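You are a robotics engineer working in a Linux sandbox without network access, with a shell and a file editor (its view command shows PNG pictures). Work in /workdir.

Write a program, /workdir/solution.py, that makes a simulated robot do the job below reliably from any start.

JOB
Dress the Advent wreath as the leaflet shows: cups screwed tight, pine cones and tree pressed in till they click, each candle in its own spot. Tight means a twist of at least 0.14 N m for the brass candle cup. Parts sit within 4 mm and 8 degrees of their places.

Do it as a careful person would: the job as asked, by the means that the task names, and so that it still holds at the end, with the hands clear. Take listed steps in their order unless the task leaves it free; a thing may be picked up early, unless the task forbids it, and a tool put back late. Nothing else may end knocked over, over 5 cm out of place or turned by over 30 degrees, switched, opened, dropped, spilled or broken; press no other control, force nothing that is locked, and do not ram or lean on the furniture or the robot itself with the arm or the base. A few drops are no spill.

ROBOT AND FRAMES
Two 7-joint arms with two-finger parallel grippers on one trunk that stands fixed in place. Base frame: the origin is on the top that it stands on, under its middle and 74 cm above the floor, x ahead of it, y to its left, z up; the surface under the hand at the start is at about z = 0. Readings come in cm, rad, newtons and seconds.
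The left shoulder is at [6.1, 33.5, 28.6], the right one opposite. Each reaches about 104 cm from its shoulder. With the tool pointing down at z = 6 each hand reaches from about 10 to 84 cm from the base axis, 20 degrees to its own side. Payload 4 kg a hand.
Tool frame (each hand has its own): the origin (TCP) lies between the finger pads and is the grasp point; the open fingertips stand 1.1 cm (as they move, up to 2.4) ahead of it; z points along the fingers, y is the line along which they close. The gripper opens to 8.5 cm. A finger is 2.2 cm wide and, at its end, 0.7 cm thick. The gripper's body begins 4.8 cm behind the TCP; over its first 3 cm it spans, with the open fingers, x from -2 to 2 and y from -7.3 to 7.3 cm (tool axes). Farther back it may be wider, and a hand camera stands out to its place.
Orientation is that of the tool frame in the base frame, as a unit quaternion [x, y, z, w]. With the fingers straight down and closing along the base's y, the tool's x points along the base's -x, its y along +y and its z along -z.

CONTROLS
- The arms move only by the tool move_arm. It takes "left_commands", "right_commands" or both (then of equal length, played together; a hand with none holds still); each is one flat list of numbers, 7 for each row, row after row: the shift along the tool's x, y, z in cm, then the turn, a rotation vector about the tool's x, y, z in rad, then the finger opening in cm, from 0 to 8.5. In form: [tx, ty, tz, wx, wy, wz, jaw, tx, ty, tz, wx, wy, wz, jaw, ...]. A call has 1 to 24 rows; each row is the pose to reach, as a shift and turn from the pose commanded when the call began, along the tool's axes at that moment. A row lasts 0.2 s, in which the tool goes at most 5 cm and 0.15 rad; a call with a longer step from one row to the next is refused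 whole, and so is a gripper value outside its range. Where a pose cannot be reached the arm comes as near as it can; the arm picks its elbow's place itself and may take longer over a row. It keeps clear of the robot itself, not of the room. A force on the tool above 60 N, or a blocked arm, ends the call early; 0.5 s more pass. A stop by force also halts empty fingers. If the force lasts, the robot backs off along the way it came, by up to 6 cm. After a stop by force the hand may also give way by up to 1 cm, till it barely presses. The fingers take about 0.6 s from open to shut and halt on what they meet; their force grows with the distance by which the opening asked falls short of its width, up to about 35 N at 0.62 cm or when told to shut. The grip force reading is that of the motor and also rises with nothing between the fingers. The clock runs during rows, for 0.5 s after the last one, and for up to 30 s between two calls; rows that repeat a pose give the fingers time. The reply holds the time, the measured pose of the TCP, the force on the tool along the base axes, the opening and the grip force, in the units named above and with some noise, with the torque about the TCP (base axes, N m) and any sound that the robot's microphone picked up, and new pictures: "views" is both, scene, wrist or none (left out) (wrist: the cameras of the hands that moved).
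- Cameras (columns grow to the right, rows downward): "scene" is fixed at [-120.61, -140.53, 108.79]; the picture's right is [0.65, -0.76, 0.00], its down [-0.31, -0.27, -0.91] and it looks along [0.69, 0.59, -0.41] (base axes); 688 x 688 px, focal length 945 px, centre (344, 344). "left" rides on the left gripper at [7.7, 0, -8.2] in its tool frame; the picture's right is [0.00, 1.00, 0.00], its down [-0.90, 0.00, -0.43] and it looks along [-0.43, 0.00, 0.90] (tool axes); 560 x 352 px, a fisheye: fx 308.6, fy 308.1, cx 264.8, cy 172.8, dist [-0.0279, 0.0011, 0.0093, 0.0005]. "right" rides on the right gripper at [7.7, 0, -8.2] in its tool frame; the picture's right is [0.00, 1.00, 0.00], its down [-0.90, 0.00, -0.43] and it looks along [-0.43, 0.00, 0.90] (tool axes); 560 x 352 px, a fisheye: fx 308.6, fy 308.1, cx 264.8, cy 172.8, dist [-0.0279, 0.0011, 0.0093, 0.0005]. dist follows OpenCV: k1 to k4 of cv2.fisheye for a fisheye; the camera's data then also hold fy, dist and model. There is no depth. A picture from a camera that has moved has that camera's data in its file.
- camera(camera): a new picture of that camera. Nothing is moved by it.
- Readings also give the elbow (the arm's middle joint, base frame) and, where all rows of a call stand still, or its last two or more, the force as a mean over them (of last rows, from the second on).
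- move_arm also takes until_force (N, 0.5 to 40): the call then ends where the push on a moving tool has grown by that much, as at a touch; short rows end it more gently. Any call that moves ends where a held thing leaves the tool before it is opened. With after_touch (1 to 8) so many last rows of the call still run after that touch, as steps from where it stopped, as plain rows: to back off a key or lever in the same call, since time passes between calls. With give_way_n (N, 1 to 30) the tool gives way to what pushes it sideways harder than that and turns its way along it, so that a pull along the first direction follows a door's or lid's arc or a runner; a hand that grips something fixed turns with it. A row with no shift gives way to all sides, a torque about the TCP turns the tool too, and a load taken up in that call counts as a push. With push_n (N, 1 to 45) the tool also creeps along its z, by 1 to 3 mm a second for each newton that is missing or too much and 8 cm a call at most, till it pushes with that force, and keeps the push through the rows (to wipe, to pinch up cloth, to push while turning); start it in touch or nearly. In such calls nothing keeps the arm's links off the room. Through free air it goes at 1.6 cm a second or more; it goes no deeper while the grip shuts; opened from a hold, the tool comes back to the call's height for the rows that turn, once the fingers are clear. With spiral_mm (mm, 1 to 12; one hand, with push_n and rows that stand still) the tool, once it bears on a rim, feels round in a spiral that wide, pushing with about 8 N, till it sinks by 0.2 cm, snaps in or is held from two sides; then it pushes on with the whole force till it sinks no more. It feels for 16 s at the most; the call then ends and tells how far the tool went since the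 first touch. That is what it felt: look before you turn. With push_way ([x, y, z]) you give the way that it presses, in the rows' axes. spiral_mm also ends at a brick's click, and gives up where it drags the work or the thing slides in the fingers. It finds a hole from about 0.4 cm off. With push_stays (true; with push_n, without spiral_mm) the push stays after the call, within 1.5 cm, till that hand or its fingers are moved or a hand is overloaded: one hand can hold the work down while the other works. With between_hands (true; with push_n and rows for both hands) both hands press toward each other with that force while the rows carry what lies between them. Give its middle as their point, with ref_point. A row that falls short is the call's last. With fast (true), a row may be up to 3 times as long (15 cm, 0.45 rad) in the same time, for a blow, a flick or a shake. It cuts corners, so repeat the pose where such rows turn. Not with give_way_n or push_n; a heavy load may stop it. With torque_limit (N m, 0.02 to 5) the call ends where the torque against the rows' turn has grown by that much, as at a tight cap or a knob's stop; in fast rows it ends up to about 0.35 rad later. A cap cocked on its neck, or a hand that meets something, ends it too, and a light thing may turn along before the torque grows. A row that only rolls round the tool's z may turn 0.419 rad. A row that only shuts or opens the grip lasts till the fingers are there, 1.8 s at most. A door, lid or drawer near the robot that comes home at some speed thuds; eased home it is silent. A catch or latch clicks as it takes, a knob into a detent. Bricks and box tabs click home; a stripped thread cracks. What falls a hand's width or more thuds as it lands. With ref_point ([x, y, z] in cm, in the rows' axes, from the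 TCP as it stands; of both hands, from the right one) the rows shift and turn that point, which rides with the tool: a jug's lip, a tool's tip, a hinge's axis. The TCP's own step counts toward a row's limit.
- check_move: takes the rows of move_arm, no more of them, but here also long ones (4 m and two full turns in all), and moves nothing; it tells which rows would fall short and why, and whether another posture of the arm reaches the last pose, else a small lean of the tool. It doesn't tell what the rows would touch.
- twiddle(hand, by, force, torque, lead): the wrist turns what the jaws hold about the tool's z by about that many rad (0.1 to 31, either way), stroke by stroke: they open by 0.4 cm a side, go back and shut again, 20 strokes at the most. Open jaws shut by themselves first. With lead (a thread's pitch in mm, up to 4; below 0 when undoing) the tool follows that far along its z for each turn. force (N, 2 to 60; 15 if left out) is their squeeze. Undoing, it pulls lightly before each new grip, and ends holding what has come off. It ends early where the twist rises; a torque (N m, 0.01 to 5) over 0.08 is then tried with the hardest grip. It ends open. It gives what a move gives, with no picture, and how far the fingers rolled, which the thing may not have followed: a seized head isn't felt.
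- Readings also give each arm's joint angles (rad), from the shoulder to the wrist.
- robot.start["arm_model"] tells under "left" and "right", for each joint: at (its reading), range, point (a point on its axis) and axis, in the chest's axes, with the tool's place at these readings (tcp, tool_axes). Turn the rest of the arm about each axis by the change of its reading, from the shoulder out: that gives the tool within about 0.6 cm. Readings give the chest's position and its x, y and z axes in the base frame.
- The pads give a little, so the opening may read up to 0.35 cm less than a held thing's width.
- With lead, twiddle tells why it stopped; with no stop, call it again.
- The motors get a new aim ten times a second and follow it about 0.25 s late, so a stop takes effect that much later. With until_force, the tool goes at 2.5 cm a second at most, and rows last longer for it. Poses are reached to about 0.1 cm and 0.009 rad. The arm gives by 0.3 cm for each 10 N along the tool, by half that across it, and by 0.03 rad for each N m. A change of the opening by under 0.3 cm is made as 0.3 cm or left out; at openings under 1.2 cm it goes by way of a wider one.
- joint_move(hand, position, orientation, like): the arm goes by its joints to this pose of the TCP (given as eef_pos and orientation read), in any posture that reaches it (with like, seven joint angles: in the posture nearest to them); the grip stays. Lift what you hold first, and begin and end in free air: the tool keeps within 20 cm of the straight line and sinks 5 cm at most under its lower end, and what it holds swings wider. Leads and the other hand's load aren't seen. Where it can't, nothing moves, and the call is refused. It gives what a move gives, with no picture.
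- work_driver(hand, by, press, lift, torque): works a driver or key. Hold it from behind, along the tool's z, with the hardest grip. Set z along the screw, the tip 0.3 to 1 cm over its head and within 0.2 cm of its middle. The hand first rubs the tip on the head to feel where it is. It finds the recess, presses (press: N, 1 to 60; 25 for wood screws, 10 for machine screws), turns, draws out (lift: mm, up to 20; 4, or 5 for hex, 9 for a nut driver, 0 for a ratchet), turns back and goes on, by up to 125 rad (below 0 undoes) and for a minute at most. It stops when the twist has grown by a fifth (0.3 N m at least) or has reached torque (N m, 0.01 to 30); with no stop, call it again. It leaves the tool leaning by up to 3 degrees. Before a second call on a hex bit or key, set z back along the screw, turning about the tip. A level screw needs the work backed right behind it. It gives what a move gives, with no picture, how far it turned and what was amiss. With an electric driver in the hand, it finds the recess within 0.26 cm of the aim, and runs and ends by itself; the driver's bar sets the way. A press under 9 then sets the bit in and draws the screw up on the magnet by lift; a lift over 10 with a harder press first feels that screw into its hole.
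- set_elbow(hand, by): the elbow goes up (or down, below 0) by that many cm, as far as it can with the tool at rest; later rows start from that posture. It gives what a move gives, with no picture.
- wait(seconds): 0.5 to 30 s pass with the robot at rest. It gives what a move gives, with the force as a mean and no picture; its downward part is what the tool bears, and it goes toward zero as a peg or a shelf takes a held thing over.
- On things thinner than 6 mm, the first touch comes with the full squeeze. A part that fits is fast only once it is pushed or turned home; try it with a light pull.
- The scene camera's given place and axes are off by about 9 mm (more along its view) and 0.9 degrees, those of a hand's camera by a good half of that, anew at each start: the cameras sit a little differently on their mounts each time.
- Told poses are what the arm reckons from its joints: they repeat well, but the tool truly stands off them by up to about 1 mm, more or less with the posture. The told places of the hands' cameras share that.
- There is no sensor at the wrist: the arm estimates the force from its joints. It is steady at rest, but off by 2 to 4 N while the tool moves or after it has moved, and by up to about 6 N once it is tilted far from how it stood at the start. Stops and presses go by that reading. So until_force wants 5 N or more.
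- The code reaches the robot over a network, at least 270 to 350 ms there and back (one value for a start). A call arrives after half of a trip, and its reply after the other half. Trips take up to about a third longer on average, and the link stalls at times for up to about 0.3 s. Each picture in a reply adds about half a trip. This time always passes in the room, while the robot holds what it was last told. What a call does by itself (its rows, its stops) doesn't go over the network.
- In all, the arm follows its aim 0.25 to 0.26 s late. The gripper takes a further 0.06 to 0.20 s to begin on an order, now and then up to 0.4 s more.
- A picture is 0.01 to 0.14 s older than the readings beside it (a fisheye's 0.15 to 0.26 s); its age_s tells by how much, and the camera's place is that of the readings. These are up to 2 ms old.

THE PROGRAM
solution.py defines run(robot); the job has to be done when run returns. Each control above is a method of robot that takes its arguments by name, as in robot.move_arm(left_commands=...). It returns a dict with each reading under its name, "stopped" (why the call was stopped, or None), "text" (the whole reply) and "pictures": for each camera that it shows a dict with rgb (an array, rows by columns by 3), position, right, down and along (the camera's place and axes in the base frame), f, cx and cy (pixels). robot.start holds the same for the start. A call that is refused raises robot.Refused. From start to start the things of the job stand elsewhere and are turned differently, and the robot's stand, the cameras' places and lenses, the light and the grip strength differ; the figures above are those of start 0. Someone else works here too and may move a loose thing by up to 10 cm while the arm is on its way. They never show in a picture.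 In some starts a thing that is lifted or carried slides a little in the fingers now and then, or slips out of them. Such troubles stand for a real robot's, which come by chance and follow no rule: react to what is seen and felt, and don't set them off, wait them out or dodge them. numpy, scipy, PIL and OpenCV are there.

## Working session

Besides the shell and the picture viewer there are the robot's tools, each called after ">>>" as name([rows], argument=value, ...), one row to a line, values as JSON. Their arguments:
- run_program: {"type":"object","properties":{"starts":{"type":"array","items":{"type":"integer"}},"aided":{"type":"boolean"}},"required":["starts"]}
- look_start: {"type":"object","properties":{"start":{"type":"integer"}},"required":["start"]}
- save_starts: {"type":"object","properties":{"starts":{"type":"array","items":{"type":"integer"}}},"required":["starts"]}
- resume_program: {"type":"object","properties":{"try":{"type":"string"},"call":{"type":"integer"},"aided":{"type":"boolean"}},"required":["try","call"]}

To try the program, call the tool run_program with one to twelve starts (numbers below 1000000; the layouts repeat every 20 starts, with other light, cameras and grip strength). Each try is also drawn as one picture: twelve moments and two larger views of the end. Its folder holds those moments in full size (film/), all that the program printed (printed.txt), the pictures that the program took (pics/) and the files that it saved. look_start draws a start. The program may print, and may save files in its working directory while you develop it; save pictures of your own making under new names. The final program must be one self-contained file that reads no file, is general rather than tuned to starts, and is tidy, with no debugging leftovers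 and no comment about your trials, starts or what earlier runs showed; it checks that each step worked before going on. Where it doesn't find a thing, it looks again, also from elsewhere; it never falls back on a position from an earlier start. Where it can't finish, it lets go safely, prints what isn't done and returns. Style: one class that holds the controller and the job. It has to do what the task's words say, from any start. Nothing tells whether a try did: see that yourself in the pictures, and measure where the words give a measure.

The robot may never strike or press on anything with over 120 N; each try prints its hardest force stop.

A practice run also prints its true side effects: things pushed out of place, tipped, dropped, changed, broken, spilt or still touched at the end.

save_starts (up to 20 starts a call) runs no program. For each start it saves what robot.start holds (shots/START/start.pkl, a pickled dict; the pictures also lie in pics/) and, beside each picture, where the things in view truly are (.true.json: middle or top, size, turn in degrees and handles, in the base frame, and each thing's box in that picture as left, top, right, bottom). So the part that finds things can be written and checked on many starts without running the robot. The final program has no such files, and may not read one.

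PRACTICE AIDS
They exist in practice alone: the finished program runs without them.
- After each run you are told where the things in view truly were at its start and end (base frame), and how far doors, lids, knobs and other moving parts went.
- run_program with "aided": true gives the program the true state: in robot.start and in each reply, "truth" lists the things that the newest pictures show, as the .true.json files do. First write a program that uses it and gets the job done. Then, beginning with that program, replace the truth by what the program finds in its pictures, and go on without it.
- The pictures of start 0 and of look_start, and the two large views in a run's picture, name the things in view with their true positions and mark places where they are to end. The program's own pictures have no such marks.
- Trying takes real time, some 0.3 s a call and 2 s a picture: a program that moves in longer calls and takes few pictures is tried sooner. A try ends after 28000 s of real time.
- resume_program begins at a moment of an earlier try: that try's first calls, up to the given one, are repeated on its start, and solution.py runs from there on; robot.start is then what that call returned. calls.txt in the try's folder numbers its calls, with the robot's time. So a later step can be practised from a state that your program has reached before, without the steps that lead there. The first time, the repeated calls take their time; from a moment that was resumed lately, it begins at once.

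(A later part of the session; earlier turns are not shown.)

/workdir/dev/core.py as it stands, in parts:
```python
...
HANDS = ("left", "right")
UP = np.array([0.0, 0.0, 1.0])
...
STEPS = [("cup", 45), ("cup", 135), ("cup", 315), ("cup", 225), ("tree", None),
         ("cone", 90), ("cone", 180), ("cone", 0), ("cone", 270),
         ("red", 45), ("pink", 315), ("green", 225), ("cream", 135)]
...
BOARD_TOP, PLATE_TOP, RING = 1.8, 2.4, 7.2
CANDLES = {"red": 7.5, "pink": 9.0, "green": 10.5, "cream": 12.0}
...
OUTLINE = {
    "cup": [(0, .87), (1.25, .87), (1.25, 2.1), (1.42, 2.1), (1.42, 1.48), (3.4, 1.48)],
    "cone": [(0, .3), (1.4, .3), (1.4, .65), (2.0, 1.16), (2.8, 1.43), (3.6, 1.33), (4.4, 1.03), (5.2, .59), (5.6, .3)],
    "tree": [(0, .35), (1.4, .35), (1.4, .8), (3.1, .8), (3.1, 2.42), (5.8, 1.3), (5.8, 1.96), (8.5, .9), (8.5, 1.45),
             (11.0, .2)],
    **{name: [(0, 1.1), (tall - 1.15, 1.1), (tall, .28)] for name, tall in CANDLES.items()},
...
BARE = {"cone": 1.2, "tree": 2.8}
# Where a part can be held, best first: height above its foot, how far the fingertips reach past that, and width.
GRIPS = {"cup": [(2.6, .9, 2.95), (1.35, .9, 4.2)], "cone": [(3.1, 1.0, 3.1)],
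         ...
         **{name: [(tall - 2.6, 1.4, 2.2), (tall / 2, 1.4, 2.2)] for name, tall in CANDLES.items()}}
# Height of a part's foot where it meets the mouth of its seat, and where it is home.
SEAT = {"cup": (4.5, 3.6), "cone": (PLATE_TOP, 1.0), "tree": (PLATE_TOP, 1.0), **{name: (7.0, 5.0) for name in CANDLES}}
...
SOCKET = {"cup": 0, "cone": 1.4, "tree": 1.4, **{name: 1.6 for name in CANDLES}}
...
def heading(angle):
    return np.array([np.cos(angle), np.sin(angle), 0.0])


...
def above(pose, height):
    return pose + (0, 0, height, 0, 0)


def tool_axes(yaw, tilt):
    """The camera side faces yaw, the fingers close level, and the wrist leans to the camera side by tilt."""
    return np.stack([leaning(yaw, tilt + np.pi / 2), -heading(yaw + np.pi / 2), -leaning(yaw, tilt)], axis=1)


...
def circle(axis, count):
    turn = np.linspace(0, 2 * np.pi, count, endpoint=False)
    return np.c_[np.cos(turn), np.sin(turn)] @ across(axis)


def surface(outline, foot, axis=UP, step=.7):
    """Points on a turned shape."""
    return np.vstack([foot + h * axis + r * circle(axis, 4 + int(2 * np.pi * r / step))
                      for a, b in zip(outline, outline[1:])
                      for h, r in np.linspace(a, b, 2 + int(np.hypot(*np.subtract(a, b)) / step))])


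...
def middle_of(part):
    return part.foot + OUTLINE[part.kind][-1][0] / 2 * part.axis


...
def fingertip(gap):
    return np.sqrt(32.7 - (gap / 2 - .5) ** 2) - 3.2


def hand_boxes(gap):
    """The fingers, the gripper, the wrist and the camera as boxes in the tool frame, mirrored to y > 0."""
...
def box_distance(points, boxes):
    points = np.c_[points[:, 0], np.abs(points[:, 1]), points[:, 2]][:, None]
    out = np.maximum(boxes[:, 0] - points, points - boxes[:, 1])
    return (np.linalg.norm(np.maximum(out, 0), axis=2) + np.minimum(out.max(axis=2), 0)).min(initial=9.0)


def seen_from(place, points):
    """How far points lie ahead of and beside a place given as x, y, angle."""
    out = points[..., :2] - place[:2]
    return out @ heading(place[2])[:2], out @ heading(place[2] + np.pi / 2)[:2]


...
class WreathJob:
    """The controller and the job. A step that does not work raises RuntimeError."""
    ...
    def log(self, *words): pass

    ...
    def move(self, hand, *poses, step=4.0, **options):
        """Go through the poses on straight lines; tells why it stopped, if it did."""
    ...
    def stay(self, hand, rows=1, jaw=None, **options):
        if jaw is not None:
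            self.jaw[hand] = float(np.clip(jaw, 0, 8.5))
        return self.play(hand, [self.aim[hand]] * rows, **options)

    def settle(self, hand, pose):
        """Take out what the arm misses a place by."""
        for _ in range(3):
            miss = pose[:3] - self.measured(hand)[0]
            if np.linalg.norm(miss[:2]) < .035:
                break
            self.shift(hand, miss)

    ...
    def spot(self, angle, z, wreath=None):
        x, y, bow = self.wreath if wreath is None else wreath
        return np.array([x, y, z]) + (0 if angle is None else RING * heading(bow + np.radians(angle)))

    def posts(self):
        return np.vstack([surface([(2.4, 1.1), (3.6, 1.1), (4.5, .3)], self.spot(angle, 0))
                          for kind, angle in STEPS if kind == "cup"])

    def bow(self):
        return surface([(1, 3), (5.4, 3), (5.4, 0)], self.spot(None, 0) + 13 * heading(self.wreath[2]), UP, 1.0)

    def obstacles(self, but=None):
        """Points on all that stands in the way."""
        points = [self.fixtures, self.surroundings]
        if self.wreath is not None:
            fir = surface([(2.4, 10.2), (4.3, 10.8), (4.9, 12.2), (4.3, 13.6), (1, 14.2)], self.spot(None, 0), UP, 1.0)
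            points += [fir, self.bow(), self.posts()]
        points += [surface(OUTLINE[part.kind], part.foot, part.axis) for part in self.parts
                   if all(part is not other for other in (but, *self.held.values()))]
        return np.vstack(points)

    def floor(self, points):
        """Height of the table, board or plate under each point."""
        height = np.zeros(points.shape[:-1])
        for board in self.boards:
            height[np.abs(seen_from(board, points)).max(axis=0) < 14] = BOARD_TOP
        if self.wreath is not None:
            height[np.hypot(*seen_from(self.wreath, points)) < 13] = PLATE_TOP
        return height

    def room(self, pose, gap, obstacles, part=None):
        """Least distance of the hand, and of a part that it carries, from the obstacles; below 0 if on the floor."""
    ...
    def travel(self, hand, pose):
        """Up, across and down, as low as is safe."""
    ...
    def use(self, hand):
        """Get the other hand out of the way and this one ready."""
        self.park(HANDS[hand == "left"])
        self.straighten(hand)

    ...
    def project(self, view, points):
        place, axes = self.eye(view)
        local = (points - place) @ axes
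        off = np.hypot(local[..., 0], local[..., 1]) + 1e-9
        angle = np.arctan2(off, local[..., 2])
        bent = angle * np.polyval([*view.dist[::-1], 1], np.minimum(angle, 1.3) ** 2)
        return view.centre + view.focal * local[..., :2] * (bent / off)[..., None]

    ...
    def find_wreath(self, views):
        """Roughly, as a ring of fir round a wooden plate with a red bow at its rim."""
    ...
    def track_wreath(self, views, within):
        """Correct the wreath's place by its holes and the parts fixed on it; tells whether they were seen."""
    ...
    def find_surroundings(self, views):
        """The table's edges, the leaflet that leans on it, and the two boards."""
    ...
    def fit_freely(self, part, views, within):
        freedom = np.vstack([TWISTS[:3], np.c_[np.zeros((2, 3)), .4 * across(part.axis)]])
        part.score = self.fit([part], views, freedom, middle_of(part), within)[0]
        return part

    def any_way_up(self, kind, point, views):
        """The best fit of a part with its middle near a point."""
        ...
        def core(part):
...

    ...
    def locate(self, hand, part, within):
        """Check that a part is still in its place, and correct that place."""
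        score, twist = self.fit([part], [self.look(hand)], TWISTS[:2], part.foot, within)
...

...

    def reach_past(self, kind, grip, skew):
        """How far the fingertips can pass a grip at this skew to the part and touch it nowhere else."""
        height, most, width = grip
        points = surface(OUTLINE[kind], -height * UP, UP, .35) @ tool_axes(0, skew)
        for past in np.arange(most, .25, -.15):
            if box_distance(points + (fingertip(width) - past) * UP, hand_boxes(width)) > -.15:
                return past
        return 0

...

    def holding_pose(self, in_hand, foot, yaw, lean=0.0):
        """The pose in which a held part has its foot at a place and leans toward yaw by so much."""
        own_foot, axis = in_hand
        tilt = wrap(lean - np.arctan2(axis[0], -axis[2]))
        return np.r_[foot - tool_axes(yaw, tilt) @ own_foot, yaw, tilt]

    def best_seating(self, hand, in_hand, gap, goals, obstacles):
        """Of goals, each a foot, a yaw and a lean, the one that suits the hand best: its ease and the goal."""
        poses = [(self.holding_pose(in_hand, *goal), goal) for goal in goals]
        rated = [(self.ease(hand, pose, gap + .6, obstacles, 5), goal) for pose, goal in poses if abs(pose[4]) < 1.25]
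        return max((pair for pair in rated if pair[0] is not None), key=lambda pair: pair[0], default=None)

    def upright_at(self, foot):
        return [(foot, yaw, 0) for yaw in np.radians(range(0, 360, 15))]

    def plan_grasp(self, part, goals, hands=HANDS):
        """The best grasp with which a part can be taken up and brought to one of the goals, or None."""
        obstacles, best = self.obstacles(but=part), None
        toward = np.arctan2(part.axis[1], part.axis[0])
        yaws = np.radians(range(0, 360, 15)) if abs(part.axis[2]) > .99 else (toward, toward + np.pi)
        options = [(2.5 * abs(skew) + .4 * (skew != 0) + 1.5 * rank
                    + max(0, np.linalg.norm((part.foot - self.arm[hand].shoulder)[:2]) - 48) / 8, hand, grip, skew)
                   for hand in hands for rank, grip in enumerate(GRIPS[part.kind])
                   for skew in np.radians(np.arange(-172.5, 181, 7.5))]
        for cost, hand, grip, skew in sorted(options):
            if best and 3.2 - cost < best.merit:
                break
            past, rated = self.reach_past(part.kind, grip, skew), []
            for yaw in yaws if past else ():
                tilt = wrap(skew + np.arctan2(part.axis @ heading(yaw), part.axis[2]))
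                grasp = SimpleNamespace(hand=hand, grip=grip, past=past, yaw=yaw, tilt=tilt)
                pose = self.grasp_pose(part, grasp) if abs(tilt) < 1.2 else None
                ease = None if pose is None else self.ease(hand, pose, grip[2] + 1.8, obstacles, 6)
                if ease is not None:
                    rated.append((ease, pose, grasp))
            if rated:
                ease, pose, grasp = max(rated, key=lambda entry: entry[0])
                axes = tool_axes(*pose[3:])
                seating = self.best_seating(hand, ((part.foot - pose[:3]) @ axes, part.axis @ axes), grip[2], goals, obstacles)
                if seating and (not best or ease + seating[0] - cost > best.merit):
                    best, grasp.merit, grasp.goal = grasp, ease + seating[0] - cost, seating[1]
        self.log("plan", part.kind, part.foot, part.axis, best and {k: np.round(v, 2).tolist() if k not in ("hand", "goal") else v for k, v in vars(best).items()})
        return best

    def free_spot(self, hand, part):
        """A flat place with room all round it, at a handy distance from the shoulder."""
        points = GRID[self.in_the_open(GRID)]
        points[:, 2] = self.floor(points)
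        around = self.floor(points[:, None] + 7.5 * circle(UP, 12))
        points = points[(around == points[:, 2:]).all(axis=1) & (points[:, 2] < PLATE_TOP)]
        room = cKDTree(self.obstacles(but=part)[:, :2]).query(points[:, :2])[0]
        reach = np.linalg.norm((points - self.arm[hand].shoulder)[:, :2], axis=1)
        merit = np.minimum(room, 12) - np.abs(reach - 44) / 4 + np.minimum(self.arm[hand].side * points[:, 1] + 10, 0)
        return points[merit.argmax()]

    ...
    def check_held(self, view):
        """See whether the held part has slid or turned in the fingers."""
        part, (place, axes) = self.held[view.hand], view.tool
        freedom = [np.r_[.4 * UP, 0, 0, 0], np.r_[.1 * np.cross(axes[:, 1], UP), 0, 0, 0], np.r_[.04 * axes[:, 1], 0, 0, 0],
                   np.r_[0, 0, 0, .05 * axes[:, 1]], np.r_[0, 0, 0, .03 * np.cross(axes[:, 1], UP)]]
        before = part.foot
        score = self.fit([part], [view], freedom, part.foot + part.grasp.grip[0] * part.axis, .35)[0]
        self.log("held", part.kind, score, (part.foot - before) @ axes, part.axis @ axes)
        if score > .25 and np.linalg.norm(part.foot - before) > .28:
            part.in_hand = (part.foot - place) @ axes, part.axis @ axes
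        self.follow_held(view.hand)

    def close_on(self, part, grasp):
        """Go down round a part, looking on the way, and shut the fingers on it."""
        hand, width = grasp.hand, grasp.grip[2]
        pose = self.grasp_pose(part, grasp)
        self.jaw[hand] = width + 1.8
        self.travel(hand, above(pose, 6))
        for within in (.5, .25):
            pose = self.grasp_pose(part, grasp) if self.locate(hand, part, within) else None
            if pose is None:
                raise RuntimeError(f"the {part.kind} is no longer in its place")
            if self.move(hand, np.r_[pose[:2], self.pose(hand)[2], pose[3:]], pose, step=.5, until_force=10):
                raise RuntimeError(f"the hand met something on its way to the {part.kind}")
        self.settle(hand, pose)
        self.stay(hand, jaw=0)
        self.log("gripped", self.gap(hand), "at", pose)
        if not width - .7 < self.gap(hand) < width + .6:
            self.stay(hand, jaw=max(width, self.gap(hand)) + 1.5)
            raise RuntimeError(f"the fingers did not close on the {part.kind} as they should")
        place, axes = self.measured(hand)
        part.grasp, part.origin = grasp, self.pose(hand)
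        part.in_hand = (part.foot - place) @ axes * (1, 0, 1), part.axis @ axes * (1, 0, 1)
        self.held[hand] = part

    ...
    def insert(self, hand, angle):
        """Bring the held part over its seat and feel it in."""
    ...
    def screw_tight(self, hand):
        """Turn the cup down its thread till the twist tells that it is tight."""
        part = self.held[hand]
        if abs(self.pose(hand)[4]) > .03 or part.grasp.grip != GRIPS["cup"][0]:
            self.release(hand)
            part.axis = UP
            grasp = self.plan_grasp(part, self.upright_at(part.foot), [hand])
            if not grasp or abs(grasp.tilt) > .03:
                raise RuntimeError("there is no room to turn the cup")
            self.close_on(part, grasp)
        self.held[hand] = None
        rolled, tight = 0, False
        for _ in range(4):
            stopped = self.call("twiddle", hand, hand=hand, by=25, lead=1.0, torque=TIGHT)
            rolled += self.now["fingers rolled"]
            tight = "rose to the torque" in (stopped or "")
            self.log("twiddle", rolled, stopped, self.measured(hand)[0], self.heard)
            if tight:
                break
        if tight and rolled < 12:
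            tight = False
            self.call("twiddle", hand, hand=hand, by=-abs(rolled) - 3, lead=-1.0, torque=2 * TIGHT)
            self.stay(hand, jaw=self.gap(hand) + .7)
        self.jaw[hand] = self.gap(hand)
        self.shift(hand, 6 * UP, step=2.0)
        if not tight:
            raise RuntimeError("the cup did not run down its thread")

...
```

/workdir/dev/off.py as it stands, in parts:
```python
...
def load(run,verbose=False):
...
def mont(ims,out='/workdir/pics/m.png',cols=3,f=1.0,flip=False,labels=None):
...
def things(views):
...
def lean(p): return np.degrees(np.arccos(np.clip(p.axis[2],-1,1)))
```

```bash
cd /workdir && cat > /tmp/t3.py <<'E'
import sys; sys.path.insert(0,'/workdir/dev')
from off import *
cases=[('102','cup',(31.56,-4.16)),('102','cone',(44.39,-1.68)),('102','tree',(43.05,7.16)),('111','green',(30.35,13.5)),('111','tree',(47.9,18.4)),('111','cup',(27.4,-6.9)),('112','tree',(38.66,18.7)),('114','cone',(32,-2.9)),('115','pink',(32.5,20.2)),('115','cone',(13.6,-22.8)),('115','cup',(33.8,-1.3)),('117','cup',(23,-5.6)),('117','cone',(30.9,-20.4)),('118','tree',(41.3,21.9)),('119','tree',(29.5,14.3)),('118','cup',(33.1,-12.1))]
ims=[];lab=[];last=None
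for r,k,xy in cases:
    if r!=last: J,V=load('011_start'+r); last=r; H=[v for v in V if v.tag.startswith('high')][12:24]
    m=np.r_[xy,3.]; I=[v for v in V if v.index>=H[0].index]
    I=[v for v in I if (np.abs(J.project(v,m)-v.centre)<(200,90)).all()]
    v=min(I,key=lambda v:np.linalg.norm(v.place-m)); c=J.project(v,m); s=int(8*308/np.linalg.norm(v.place-m))
    ims.append(cv2.resize(cv2.getRectSubPix(v.rgb,(2*s,2*s),tuple(c)),(300,300),interpolation=cv2.INTER_CUBIC)); lab.append(r+' '+k)
mont(ims,cols=4,labels=lab)
E
python3 /tmp/t3.py
```

```text
(no output)
```

View /workdir/pics/m.png

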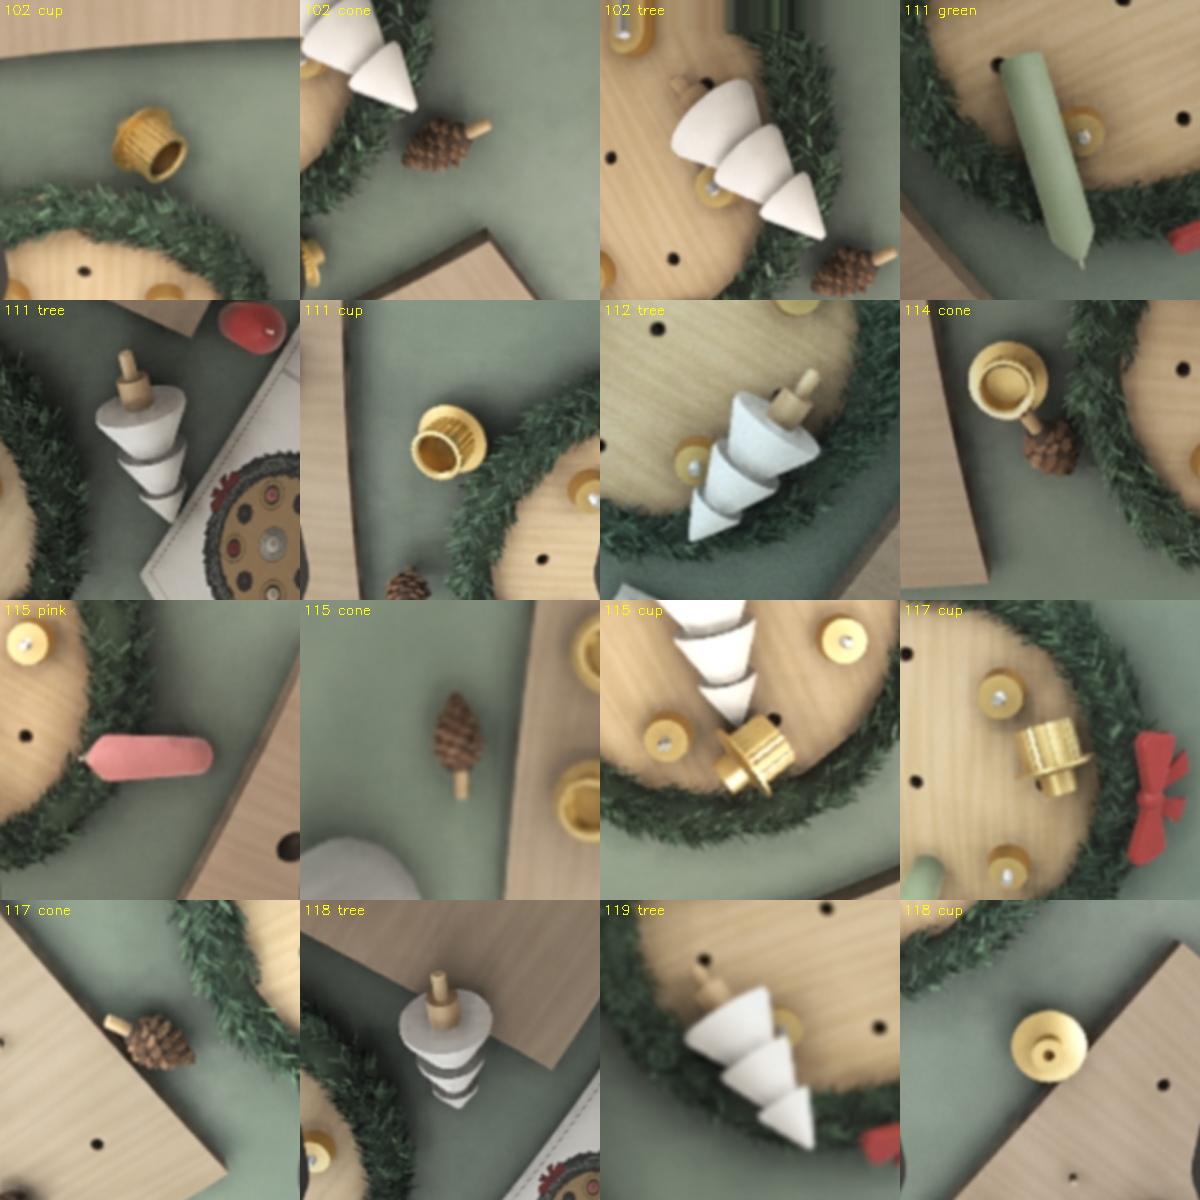

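```bash
cd /workdir && cat > /tmp/t4.py <<'E'
import sys; sys.path.insert(0,'/workdir/dev')
from off import *
from multiprocessing import Pool
import matplotlib; matplotlib.use('Agg'); import matplotlib.pyplot as plt
def job(r):
    J,V=load(r); H=[v for v in V if v.tag.startswith('high')][12:24]; f=f'/tmp/state{r[-3:]}.pkl'
    J.find_wreath(H); J.track_wreath(H,.8); J.find_surroundings(H)
    J.parts=pickle.load(open(f,'rb'))
    I=[v for v in V if v.tag.startswith('go') and v.index>H[-1].index]; out=[]; odd=[]
    for p in list(J.parts):
        if p.examined or (p.axis[2]>.98 and abs(p.foot[2]-(1.8-SOCKET[p.kind]))<.4):
            p.axis=UP; continue
        m=middle_of(p); vs=[v for v in I if np.linalg.norm(J.project(v,m)-v.centre)<25 and np.linalg.norm(m-v.place)<28]
        if len(vs)>=3:
            J.parts=[q for q in J.parts if q is not p]; p=max(J.fit_freely(p,vs,.7),J.any_way_up(p.kind,m,vs),key=lambda f:f.score); J.parts.append(p)
            P=surface(OUTLINE[p.kind],p.foot,p.axis,.15); out.append((r[-3:]+p.kind,np.hypot(*seen_from(J.wreath,P)),P[:,2]))
        odd.append(p)
    pickle.dump(dict(parts=J.parts,odd=odd,**{k:getattr(J,k) for k in('wreath','leaflet','bounds','boards','surroundings')}),open(f'/tmp/full{r[-3:]}.pkl','wb'))
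    T=things(H)
    return out,[(t['name'],t['size'],t['foot_top_z']) for t in T if 'wreath' in t['name']]
cv2.setNumThreads(1)
with Pool(2) as P: R=P.map(job,G)
print(R[0][1])
plt.figure(figsize=(10,6))
for o,_ in R:
    for n,r,z in o:
        if ((r>9)&(r<16)).any(): plt.plot(r,z,',',label=n)
o=np.array([(2.4, 10.2), (4.3, 10.8), (4.9, 12.2), (4.3, 13.6), (1, 14.2)]); plt.plot(o[:,1],o[:,0],'k-')
plt.axis('equal'); plt.xlim(7,18); plt.ylim(0,7); plt.grid(); plt.savefig('pics/m.png',dpi=90)
E
python3 /tmp/t4.py
```

```text
Traceback (most recent call last):
  File "/tmp/t4.py", line 4, in <module>
    import matplotlib; matplotlib.use('Agg'); import matplotlib.pyplot as plt
    ^^^^^^^^^^^^^^^^^
ModuleNotFoundError: No module named 'matplotlib'
```

View /workdir/pics/m.png

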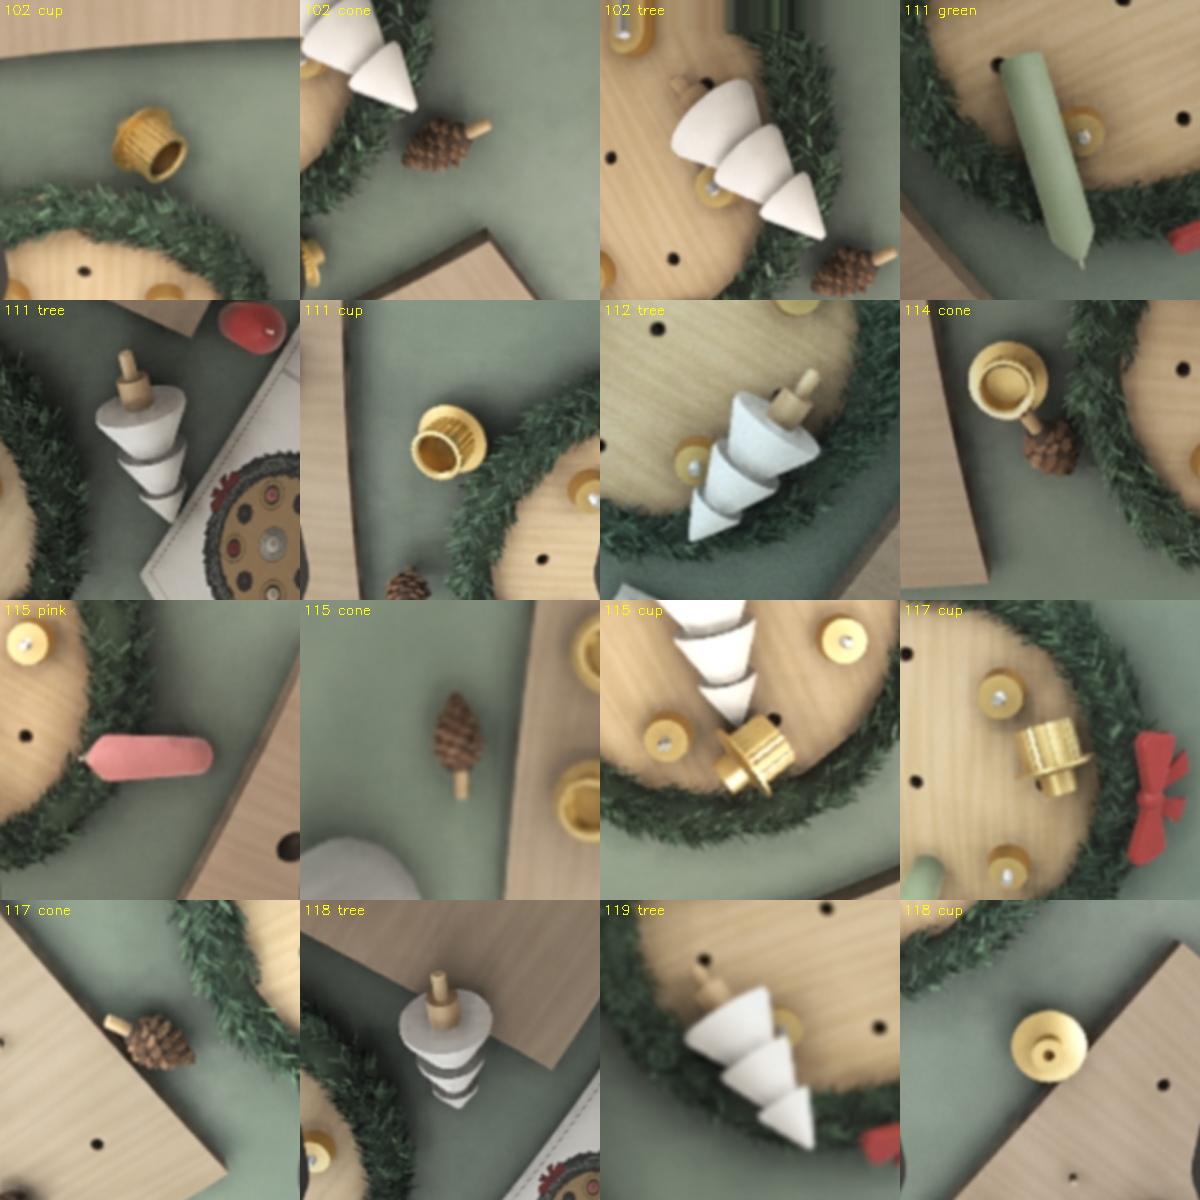

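```bash
cd /workdir && sed -i '/matplotlib/d; /^plt.figure/,$d' /tmp/t4.py && cat >> /tmp/t4.py <<'E'
im=np.full((420,720,3),255,np.uint8); px=lambda r,z:(int((r-7)*60),int(419-z*60))
for r in range(7,19): cv2.line(im,px(r,0),px(r,7),(220,220,220)); cv2.putText(im,str(r),px(r,6.7),0,.4,(0,0,0))
for z in range(7): cv2.line(im,px(7,z),px(19,z),(220,220,220))
rng=np.random.default_rng(0)
for o,_ in R:
    for n,r,z in o:
        c=tuple(int(x) for x in rng.integers(0,220,3))
        for a,b in zip(r,z): cv2.circle(im,px(a,b),1,c,-1)
o=[(2.4, 10.2), (4.3, 10.8), (4.9, 12.2), (4.3, 13.6), (1, 14.2)]
for a,b in zip(o,o[1:]): cv2.line(im,px(a[1],a[0]),px(b[1],b[0]),(0,0,0),2)
cv2.imwrite('pics/m.png',im)
E
python3 /tmp/t4.py
```

```text
[('fir wreath', [28.4, 29.4, 5.5], [-0.2, 5.4]), ('second wreath parts board', [27.0, 28.0, 2.6], [0.0, 2.6]), ('first wreath parts board', [27.0, 28.0, 1.8], [0.0, 1.8]), ('wreath leaflet', [42.0, 19.3, 26.5], [0.0, 26.5])]
```

View /workdir/pics/m.png

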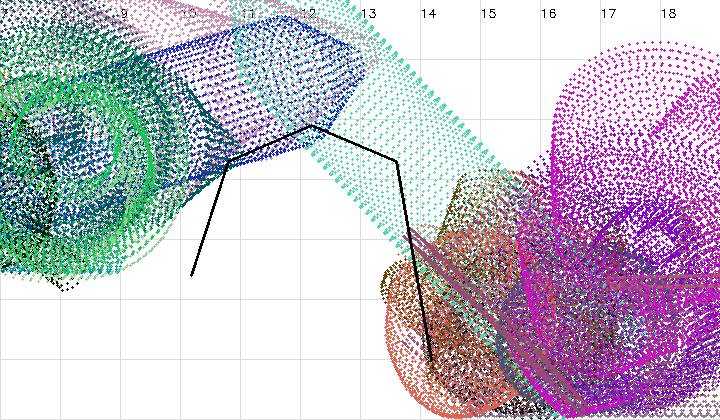

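```bash
cd /workdir && python3 - <<'E'
s=open('dev/core.py').read()
def rep(a,b):
    global s
    assert s.count(a)==1,(s.count(a),a)
    s=s.replace(a,b)
def block(a,b,new):
    global s
    i=s.index(a); j=s.index(b,i); s=s[:i]+new+s[j:]
block("# Where a part can be held, best first","# Height of a part's foot where",'''FIR = [(2.4, 10.3), (3.6, 10.5), (4.2, 11.1), (4.35, 11.7), (3.9, 12.5), (2.9, 13.1), (0, 13.2)]
# Heights above its foot at which a part can be held, best first, and how far the fingertips go past them at most.
GRIPS = {"cup": ((2.6, 1.35, .5), .9), "cone": ((3.1,), 1.0), "tree": ((8.5, 5.8, 3.1, 2.2), 1.2),
         **{name: ((tall - 2.6, tall / 2, tall - 4.5, 2.5), 1.4) for name, tall in CANDLES.items()}}
''')
rep('''        return surface([(1, 3), (5.4, 3), (5.4, 0)], self.spot(None, 0) + 13 * heading(self.wreath[2]), UP, 1.0)
''','''        box = np.mgrid[12:15.1:1, -3.5:3.6:1, 2.4:5.5:1].reshape(3, -1).T
        return self.spot(None, 0) + Rotation.from_rotvec(self.wreath[2] * UP).apply(box)
''')
rep('''            fir = surface([(2.4, 10.2), (4.3, 10.8), (4.9, 12.2), (4.3, 13.6), (1, 14.2)], self.spot(None, 0), UP, 1.0)
            points += [fir, self.bow(), self.posts()]
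''','''            points += [surface(FIR, self.spot(None, 0), UP, .9), self.bow(), self.posts()]
''')
rep('''            height[np.abs(seen_from(board, points)).max(axis=0) < 14] = BOARD_TOP
''','''            ahead, aside = seen_from(board, points)
            height[(np.abs(ahead) < 14.1) & (np.abs(aside) < 13.6)] = BOARD_TOP
''')
rep('''def seen_from(place, points):''','''def pinch(points, past):
    """Middle and width of a pinch on points, given along the tool's axes; None if the pads would not bear squarely."""
    inset = np.minimum(1.1 - np.abs(points[:, 0]), past - points[:, 2])
    near, within = points[inset > -.2], points[inset > .25]
    if len(within) < 10 or np.ptp(near[:, 1]) > min(np.ptp(within[:, 1]) + .2, 6.2):
        return None
    low, high = within[:, 1].min(), within[:, 1].max()
    one, other = (within[np.abs(within[:, 1] - y) < .06][:, ::2] for y in (low, high))
    tcp, width = np.array([0, (low + high) / 2, past - fingertip(high - low)]), high - low
    if cKDTree(one).query(other)[0].min() > .2 * width or box_distance(points - tcp, hand_boxes(width + .3)) < 0:
        return None
    return tcp, width


def tilt_cost(tilt):
    return .2 * (abs(tilt) > .01) + abs(tilt) + .5 * tilt ** 2


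def seen_from(place, points):''')
block("    def reach_past(self, kind, grip, skew):","    def holding_pose(",'')
block("    def best_seating(","    def upright_at(",'''    def best_seating(self, hand, in_hand, gap, goals, obstacles):
        """Of goals, each a foot, a yaw and a lean, the one that suits the hand best: its merit and the goal."""
        rated = []
        for goal in goals:
            pose = self.holding_pose(in_hand, *goal)
            ease = self.ease(hand, pose, gap + .6, obstacles, 5) if abs(pose[4]) < 1.25 else None
            if ease is not None:
                rated.append((ease - tilt_cost(pose[4]), goal))
        return max(rated, key=lambda pair: pair[0], default=None)

''')
block("    def plan_grasp(","    def free_spot(",'''    def grasps(self, part, hands, square):
        """The pinches that hold a part, cheapest first. In a square one the fingers close across its axis."""
        (heights, most), toward = GRIPS[part.kind], np.arctan2(part.axis[1], part.axis[0])
        yaws = toward + np.radians(range(0, 360, 180 if square and abs(part.axis[2]) < .99 else 15))
        tilts = np.radians(np.arange(-67.5, 68, 7.5) if square else range(-30, 31, 15))
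        points = surface(OUTLINE[part.kind], np.zeros(3), part.axis, .25)
        options = [(tilt_cost(tilt) + .7 * heights.index(height) + 1.5 * (most - past)
                    + max(0, np.linalg.norm((part.foot - self.arm[hand].shoulder)[:2]) - 48) / 8, hand, height, past, tilt)
                   for hand, height, past, tilt in product(hands, heights, np.arange(most, -.1, -.3), tilts)]
        for (cost, hand, height, past, tilt), yaw in product(sorted(options), yaws):
            axes = tool_axes(yaw, tilt)
            held = pinch((points - height * part.axis) @ axes, past)
            if held:
                yield SimpleNamespace(cost=cost, hand=hand, height=height, width=held[1], past=past,
                                      offset=np.r_[height * part.axis + axes @ held[0], yaw, tilt])

    def grasp_pose(self, part, grasp):
        return np.r_[part.foot, 0, 0] + grasp.offset

    def plan_grasp(self, part, goals=None, hands=HANDS):
        """The best grasp with which a part can be taken up, and brought to one of the goals if any are given."""
        obstacles, seatings, best = self.obstacles(but=part), {}, None
        for grasp in self.grasps(part, hands, square=bool(goals)):
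            if best and 3.2 - grasp.cost < best.merit + .6 * best.width:
                break
            pose = self.grasp_pose(part, grasp)
            for grasp.spare in (1.8, 1.0):
                ease = self.ease(grasp.hand, pose, grasp.width + grasp.spare, obstacles, 6)
                if ease is not None:
                    break
            if ease is None or self.room(pose, grasp.width, obstacles) < 0:
                continue
            axes = tool_axes(*pose[3:])
            in_hand = (part.foot - pose[:3]) @ axes, part.axis @ axes
            key = (grasp.hand, *np.round(np.ravel(in_hand), 1))
            if key not in seatings:
                seatings[key] = self.best_seating(grasp.hand, in_hand, grasp.width, goals, obstacles) if goals else (1.6, None)
            if seatings[key]:
                grasp.merit = ease + seatings[key][0] + grasp.spare - 1.8 - grasp.cost - .6 * grasp.width
                if not best or grasp.merit > best.merit:
                    best, grasp.goal = grasp, seatings[key][1]
        self.log("plan", part.kind, part.foot, part.axis, best and {k: np.round(v, 2).tolist() if k not in ("hand", "goal") else v for k, v in vars(best).items()})
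        return best

''')
rep("part.foot + part.grasp.grip[0] * part.axis","part.foot + part.grasp.height * part.axis")
block("        hand, width = grasp.hand, grasp.grip[2]","        self.settle(hand, pose)\n        self.stay(hand, jaw=0)",'''        hand, width = grasp.hand, grasp.width
        self.jaw[hand] = width + grasp.spare
        self.travel(hand, above(self.grasp_pose(part, grasp), 6))
        for within in (.5, .25):
            if not self.locate(hand, part, within):
                raise RuntimeError(f"the {part.kind} is no longer in its place")
            pose = self.grasp_pose(part, grasp)
            if self.move(hand, np.r_[pose[:2], self.pose(hand)[2], pose[3:]], pose, step=.5, until_force=10):
                raise RuntimeError(f"the hand met something on its way to the {part.kind}")
''')
rep('''        part.in_hand = (part.foot - place) @ axes * (1, 0, 1), part.axis @ axes * (1, 0, 1)
''','''        squared = (1, abs(part.axis @ axes[:, 1]) > .15, 1)
        part.in_hand = (part.foot - place) @ axes * squared, part.axis @ axes * squared
''')
rep('''part.grasp.grip != GRIPS["cup"][0]''','''part.grasp.width > 3.2''')
open('dev/core.py','w').write(s)
E
cat > /tmp/s6.py <<'E'
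import sys; sys.path.insert(0,'/workdir/dev')
from off import *
from multiprocessing import Pool
def mk(st):
    J=S.WreathJob(NS(start=pickle.load(open(f'/workdir/shots/{st%20}/start.pkl','rb')),Refused=Exception)); D=pickle.load(open(f'/tmp/full{st}.pkl','rb')); J.__dict__.update(D); return J
def show(g): return f"{g.hand} h {g.height} past {g.past:.1f} w {g.width:.1f}+{g.spare} tilt {np.degrees(g.offset[4]):.0f} merit {g.merit:.1f}" if g else 'NONE'
def job(st):
    J=mk(st); out=[]; allp=list(J.parts)
    for p in J.odd:
        if abs(p.axis[2])>.96 and p.foot[2]<3: p.axis=UP
        if p.axis[2]>.99: continue
        J.parts=[q for q in allp if q is p or not any(q is o for o in J.odd)]
        step=[s for s in STEPS if s[0]==p.kind][0]; t0=time.time()
        g=J.plan_grasp(p,J.upright_at(J.spot(step[1],SEAT[p.kind][1]))); t1=time.time(); d='direct'
        if not g: d='any'; g=J.plan_grasp(p)
        out.append(f"{st} {p.kind} {middle_of(p)} lean {lean(p):.0f} | {d} {show(g)} t={t1-t0:.0f},{time.time()-t1:.0f}")
    return out
if __name__=='__main__':
  with Pool(2) as P:
    for o in P.map(job,[int(r[-3:]) for r in G]): print('\n'.join(o))
E
OMP_NUM_THREADS=1 python3 /tmp/s6.py
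```

```text
100 cone [ 49.91 -13.96   1.53] lean 103 | direct right h 3.1 past 0.7 w 2.9+1.8 tilt -53 merit -5.7 t=1,0
100 cup [28.53  4.42  4.02] lean 158 | any right h 2.6 past 0.6 w 4.1+1.8 tilt 0 merit -0.5 t=4,2
102 cup [31.66 -4.1   1.82] lean 45 | any left h 2.6 past 0.9 w 4.1+1.8 tilt 0 merit -0.0 t=2,1
102 cone [44.15 -1.7   1.56] lean 103 | any right h 3.1 past 1.0 w 3.5+1.8 tilt 0 merit 0.1 t=1,0
102 tree [43.12  7.11  5.25] lean 81 | direct left h 8.5 past 0.9 w 2.9+1.8 tilt 45 merit -2.6 t=22,0
104 cone [27.3   7.67  3.84] lean 102 | direct right h 3.1 past 0.4 w 2.8+1.8 tilt -60 merit -4.5 t=4,0
104 cup [24.92 -3.89  1.99] lean 104 | direct left h 2.6 past 0.3 w 3.0+1.8 tilt -68 merit -4.5 t=4,0
104 tree [50.33 43.24  3.67] lean 48 | direct left h 8.5 past 0.3 w 2.9+1.8 tilt 0 merit -4.5 t=10,0
106 tree [39.64 31.37  3.85] lean 101 | direct left h 8.5 past 0.9 w 2.9+1.8 tilt 30 merit -3.3 t=15,0
106 cone [37.75  3.38  3.87] lean 102 | direct right h 3.1 past 0.4 w 2.8+1.8 tilt -45 merit -4.5 t=2,0
108 red [33.78 11.92  3.56] lean 90 | direct left h 4.9 past 0.2 w 2.2+1.8 tilt 38 merit -4.4 t=9,0
108 tree [43.77 34.62  3.85] lean 101 | direct left h 8.5 past 0.9 w 2.9+1.8 tilt 30 merit -3.3 t=6,0
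108 cone [ 51.71 -13.39   1.56] lean 102 | direct right h 3.1 past 0.7 w 2.9+1.8 tilt -45 merit -5.2 t=2,0
111 green [30.36 13.45  4.66] lean 76 | direct left h 7.9 past 0.8 w 2.2+1.8 tilt -7 merit -2.8 t=9,0
111 tree [47.89 18.37  2.06] lean 101 | any left h 2.2 past 1.2 w 3.8+1.8 tilt 0 merit -1.5 t=6,1
111 cup [27.33 -6.92  1.95] lean 29 | direct left h 2.6 past 0.3 w 3.0+1.8 tilt 30 merit -2.1 t=13,0
112 tree [38.62 18.7   4.72] lean 93 | direct left h 5.8 past 0.3 w 3.9+1.8 tilt 30 merit -6.8 t=10,0
112 cone [36.53  5.    3.84] lean 59 | direct right h 3.1 past 1.0 w 2.9+1.8 tilt 30 merit -1.5 t=10,0
114 red [41.54 23.21  1.14] lean 90 | direct left h 3.75 past 0.5 w 2.2+1.8 tilt -22 merit -4.8 t=5,0
114 tree [24.14 11.1   4.41] lean 101 | direct right h 5.8 past 1.2 w 3.9+1.8 tilt 30 merit -4.4 t=19,0
114 cone [32.15 -2.91  1.75] lean 121 | any NONE t=1,2
115 pink [32.5  20.23  3.99] lean 43 | direct left h 6.4 past 1.4 w 2.2+1.8 tilt 45 merit -1.1 t=17,0
115 cone [ 13.6  -22.79   1.5 ] lean 102 | direct right h 3.1 past 0.7 w 2.9+1.0 tilt 45 merit -4.9 t=1,0
115 cup [33.74 -1.26  4.23] lean 108 | direct left h 2.6 past 0.0 w 3.0+1.0 tilt -53 merit -6.5 t=3,0
115 tree [35.63  5.45  4.46] lean 101 | direct left h 8.5 past 0.9 w 2.9+1.8 tilt 30 merit -4.3 t=21,0
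117 cup [22.86 -5.6   4.35] lean 106 | direct left h 0.5 past 0.0 w 4.2+1.0 tilt 45 merit -8.9 t=2,0
117 tree [46.2  25.51  3.91] lean 47 | direct left h 8.5 past 0.6 w 2.9+1.8 tilt 0 merit -4.0 t=8,0
117 cone [ 30.92 -20.39   1.54] lean 103 | any NONE t=1,1
118 cup [ 33.07 -12.18   1.95] lean 179 | any right h 2.6 past 0.9 w 4.2+1.8 tilt 0 merit 0.5 t=35,0
118 tree [41.33 21.89  2.98] lean 120 | any left h 8.5 past 1.2 w 2.9+1.0 tilt 0 merit -0.6 t=7,1
119 cup [32.52 -8.45  1.87] lean 45 | direct right h 2.6 past 0.3 w 3.0+1.8 tilt -15 merit -1.5 t=18,0
119 tree [29.51 14.3   5.23] lean 79 | direct right h 8.5 past 1.2 w 2.9+1.8 tilt 60 merit -3.1 t=16,0
```

```bash
cd /workdir && python3 -m py_compile dev/core.py && sed -n '/# ---.*planning a grasp/,/def insert/p' dev/core.py
```

```text
    # ---------------------------------------------------------------- planning a grasp

    def holding_pose(self, in_hand, foot, yaw, lean=0.0):
        """The pose in which a held part has its foot at a place and leans toward yaw by so much."""
        own_foot, axis = in_hand
        tilt = wrap(lean - np.arctan2(axis[0], -axis[2]))
        return np.r_[foot - tool_axes(yaw, tilt) @ own_foot, yaw, tilt]

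    def best_seating(self, hand, in_hand, gap, goals, obstacles):
        """Of goals, each a foot, a yaw and a lean, the one that suits the hand best: its merit and the goal."""
        rated = []
        for goal in goals:
            pose = self.holding_pose(in_hand, *goal)
            ease = self.ease(hand, pose, gap + .6, obstacles, 5) if abs(pose[4]) < 1.25 else None
            if ease is not None:
                rated.append((ease - tilt_cost(pose[4]), goal))
        return max(rated, key=lambda pair: pair[0], default=None)

    def upright_at(self, foot):
        return [(foot, yaw, 0) for yaw in np.radians(range(0, 360, 15))]

    def grasps(self, part, hands, square):
        """The pinches that hold a part, cheapest first. In a square one the fingers close across its axis."""
        (heights, most), toward = GRIPS[part.kind], np.arctan2(part.axis[1], part.axis[0])
        yaws = toward + np.radians(range(0, 360, 180 if square and abs(part.axis[2]) < .99 else 15))
        tilts = np.radians(np.arange(-67.5, 68, 7.5) if square else range(-30, 31, 15))
        points = surface(OUTLINE[part.kind], np.zeros(3), part.axis, .25)
        options = [(tilt_cost(tilt) + .7 * heights.index(height) + 1.5 * (most - past)
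                    + max(0, np.linalg.norm((part.foot - self.arm[hand].shoulder)[:2]) - 48) / 8, hand, height, past, tilt)
                   for hand, height, past, tilt in product(hands, heights, np.arange(most, -.1, -.3), tilts)]
        for (cost, hand, height, past, tilt), yaw in product(sorted(options), yaws):
            axes = tool_axes(yaw, tilt)
            held = pinch((points - height * part.axis) @ axes, past)
            if held:
                yield SimpleNamespace(cost=cost, hand=hand, height=height, width=held[1], past=past,
                                      offset=np.r_[height * part.axis + axes @ held[0], yaw, tilt])

    def grasp_pose(self, part, grasp):
        return np.r_[part.foot, 0, 0] + grasp.offset

    def plan_grasp(self, part, goals=None, hands=HANDS):
        """The best grasp with which a part can be taken up, and brought to one of the goals if any are given."""
        obstacles, seatings, best = self.obstacles(but=part), {}, None
        for grasp in self.grasps(part, hands, square=bool(goals)):
            if best and 3.2 - grasp.cost < best.merit + .6 * best.width:
                break
            pose = self.grasp_pose(part, grasp)
            for grasp.spare in (1.8, 1.0):
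                ease = self.ease(grasp.hand, pose, grasp.width + grasp.spare, obstacles, 6)
                if ease is not None:
                    break
            if ease is None or self.room(pose, grasp.width, obstacles) < 0:
                continue
            axes = tool_axes(*pose[3:])
            in_hand = (part.foot - pose[:3]) @ axes, part.axis @ axes
            key = (grasp.hand, *np.round(np.ravel(in_hand), 1))
            if key not in seatings:
                seatings[key] = self.best_seating(grasp.hand, in_hand, grasp.width, goals, obstacles) if goals else (1.6, None)
            if seatings[key]:
                grasp.merit = ease + seatings[key][0] + grasp.spare - 1.8 - grasp.cost - .6 * grasp.width
                if not best or grasp.merit > best.merit:
                    best, grasp.goal = grasp, seatings[key][1]
        self.log("plan", part.kind, part.foot, part.axis, best and {k: np.round(v, 2).tolist() if k not in ("hand", "goal") else v for k, v in vars(best).items()})
        return best

    def free_spot(self, hand, part):
        """A flat place with room all round it, at a handy distance from the shoulder."""
        points = GRID[self.in_the_open(GRID)]
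        points[:, 2] = self.floor(points)
        around = self.floor(points[:, None] + 7.5 * circle(UP, 12))
        points = points[(around == points[:, 2:]).all(axis=1) & (points[:, 2] < PLATE_TOP)]
        room = cKDTree(self.obstacles(but=part)[:, :2]).query(points[:, :2])[0]
        reach = np.linalg.norm((points - self.arm[hand].shoulder)[:, :2], axis=1)
        merit = np.minimum(room, 12) - np.abs(reach - 44) / 4 + np.minimum(self.arm[hand].side * points[:, 1] + 10, 0)
        return points[merit.argmax()]

    # ---------------------------------------------------------------- handling

    def follow_held(self, hand):
        part, (place, axes) = self.held[hand], self.measured(hand)
        part.foot, part.axis = place + axes @ part.in_hand[0], axes @ part.in_hand[1]
        return part.foot

    def forget(self, hand):
        self.parts = [part for part in self.parts if part is not self.held[hand]]
        self.held[hand] = None

    def check_grip(self, hand):
        if self.held[hand] and self.gap(hand) < .5 or "left the tool" in (self.now["stopped"] or ""):
            self.log("LOST", self.held[hand] and self.held[hand].kind)
            self.forget(hand)
            raise RuntimeError(f"a part slipped out of the {hand} hand")

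    def check_held(self, view):
        """See whether the held part has slid or turned in the fingers."""
        part, (place, axes) = self.held[view.hand], view.tool
        freedom = [np.r_[.4 * UP, 0, 0, 0], np.r_[.1 * np.cross(axes[:, 1], UP), 0, 0, 0], np.r_[.04 * axes[:, 1], 0, 0, 0],
                   np.r_[0, 0, 0, .05 * axes[:, 1]], np.r_[0, 0, 0, .03 * np.cross(axes[:, 1], UP)]]
        before = part.foot
        score = self.fit([part], [view], freedom, part.foot + part.grasp.height * part.axis, .35)[0]
        self.log("held", part.kind, score, (part.foot - before) @ axes, part.axis @ axes)
        if score > .25 and np.linalg.norm(part.foot - before) > .28:
            part.in_hand = (part.foot - place) @ axes, part.axis @ axes
        self.follow_held(view.hand)

    def close_on(self, part, grasp):
        """Go down round a part, looking on the way, and shut the fingers on it."""
        hand, width = grasp.hand, grasp.width
        self.jaw[hand] = width + grasp.spare
        self.travel(hand, above(self.grasp_pose(part, grasp), 6))
        for within in (.5, .25):
            if not self.locate(hand, part, within):
                raise RuntimeError(f"the {part.kind} is no longer in its place")
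            pose = self.grasp_pose(part, grasp)
            if self.move(hand, np.r_[pose[:2], self.pose(hand)[2], pose[3:]], pose, step=.5, until_force=10):
                raise RuntimeError(f"the hand met something on its way to the {part.kind}")
        self.settle(hand, pose)
        self.stay(hand, jaw=0)
        self.log("gripped", self.gap(hand), "at", pose)
        if not width - .7 < self.gap(hand) < width + .6:
            self.stay(hand, jaw=max(width, self.gap(hand)) + 1.5)
            raise RuntimeError(f"the fingers did not close on the {part.kind} as they should")
        place, axes = self.measured(hand)
        part.grasp, part.origin = grasp, self.pose(hand)
        squared = (1, abs(part.axis @ axes[:, 1]) > .15, 1)
        part.in_hand = (part.foot - place) @ axes * squared, part.axis @ axes * squared
        self.held[hand] = part

    def pick(self, part, grasp):
        self.use(grasp.hand)
        self.close_on(part, grasp)
        part.sunk = 0
        self.shift(grasp.hand, 2.5 * UP, step=1.0)
        self.check_grip(grasp.hand)

    def release(self, hand):
        self.follow_held(hand)
        self.held[hand] = None
        self.stay(hand, jaw=self.gap(hand) + .7)
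        self.shift(hand, 6 * UP, step=2.0)

    def set_down(self, hand, pose):
        """Lower the held part to a pose till it bears, and let it go."""
        part = self.held[hand]
        self.travel(hand, above(pose, 4))
        self.move(hand, above(pose, -.8), step=.3, until_force=6)
        self.check_grip(hand)
        if self.pose(hand)[2] > pose[2] + 1.0 and abs(pose[4]) < .3:
            self.press(hand, 10, 2, spiral_mm=4)
        self.release(hand)
        part.examined = False

    def rearrange(self, part):
        """Put a part that cannot go straight to its seat on a free spot, as near to upright as can be."""
        spots = {hand: self.free_spot(hand, part) for hand in HANDS}
        for lean, hand in product(RESTS[part.kind], sorted(HANDS, key=lambda hand: np.linalg.norm(spots[hand] - part.foot))):
            spot, goals = spots[hand], []
            lowest = rings(new_part(part.kind, np.zeros(3), leaning(0, lean)))[..., 2].min()
            for turn in (-2.0, -1.6, -1.2, 1.2, 1.6, 2.0) if lean else np.arange(-2.4, 2.5, .3):
                yaw = self.bearing(hand, spot) + turn
                foot = spot - lowest * UP - OUTLINE[part.kind][-1][0] / 2 * np.sin(lean) * heading(yaw)
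                goals += [(foot, yaw, lean), (foot, yaw + np.pi, -lean)]
            grasp = self.plan_grasp(part, goals, [hand])
            if grasp:
                self.pick(part, grasp)
                self.set_down(hand, self.holding_pose(part.in_hand, *grasp.goal))
                return
        raise RuntimeError(f"the {part.kind} cannot be grasped where it is")

    def fetch(self, kind, angle):
        """Take up a part of this kind so that it can go into its seat; gives the hand."""
        for _ in range(10):
            loose = [part for part in self.parts if part.kind == kind and not part.step]
            if not loose:
                raise RuntimeError(f"no loose {kind} is to be seen")
            part = min(loose, key=lambda part: (part.axis[2] > .99, np.linalg.norm(part.foot[:2] - self.wreath[:2])))
            if not part.examined:
                self.examine(part)
                continue
            grasp = self.plan_grasp(part, self.upright_at(self.spot(angle, SEAT[kind][1])))
            if grasp:
                self.pick(part, grasp)
                return grasp.hand
            self.rearrange(part)
        raise RuntimeError(f"the {kind} could not be brought into a pose to work from")

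    def insert(self, hand, angle):
```

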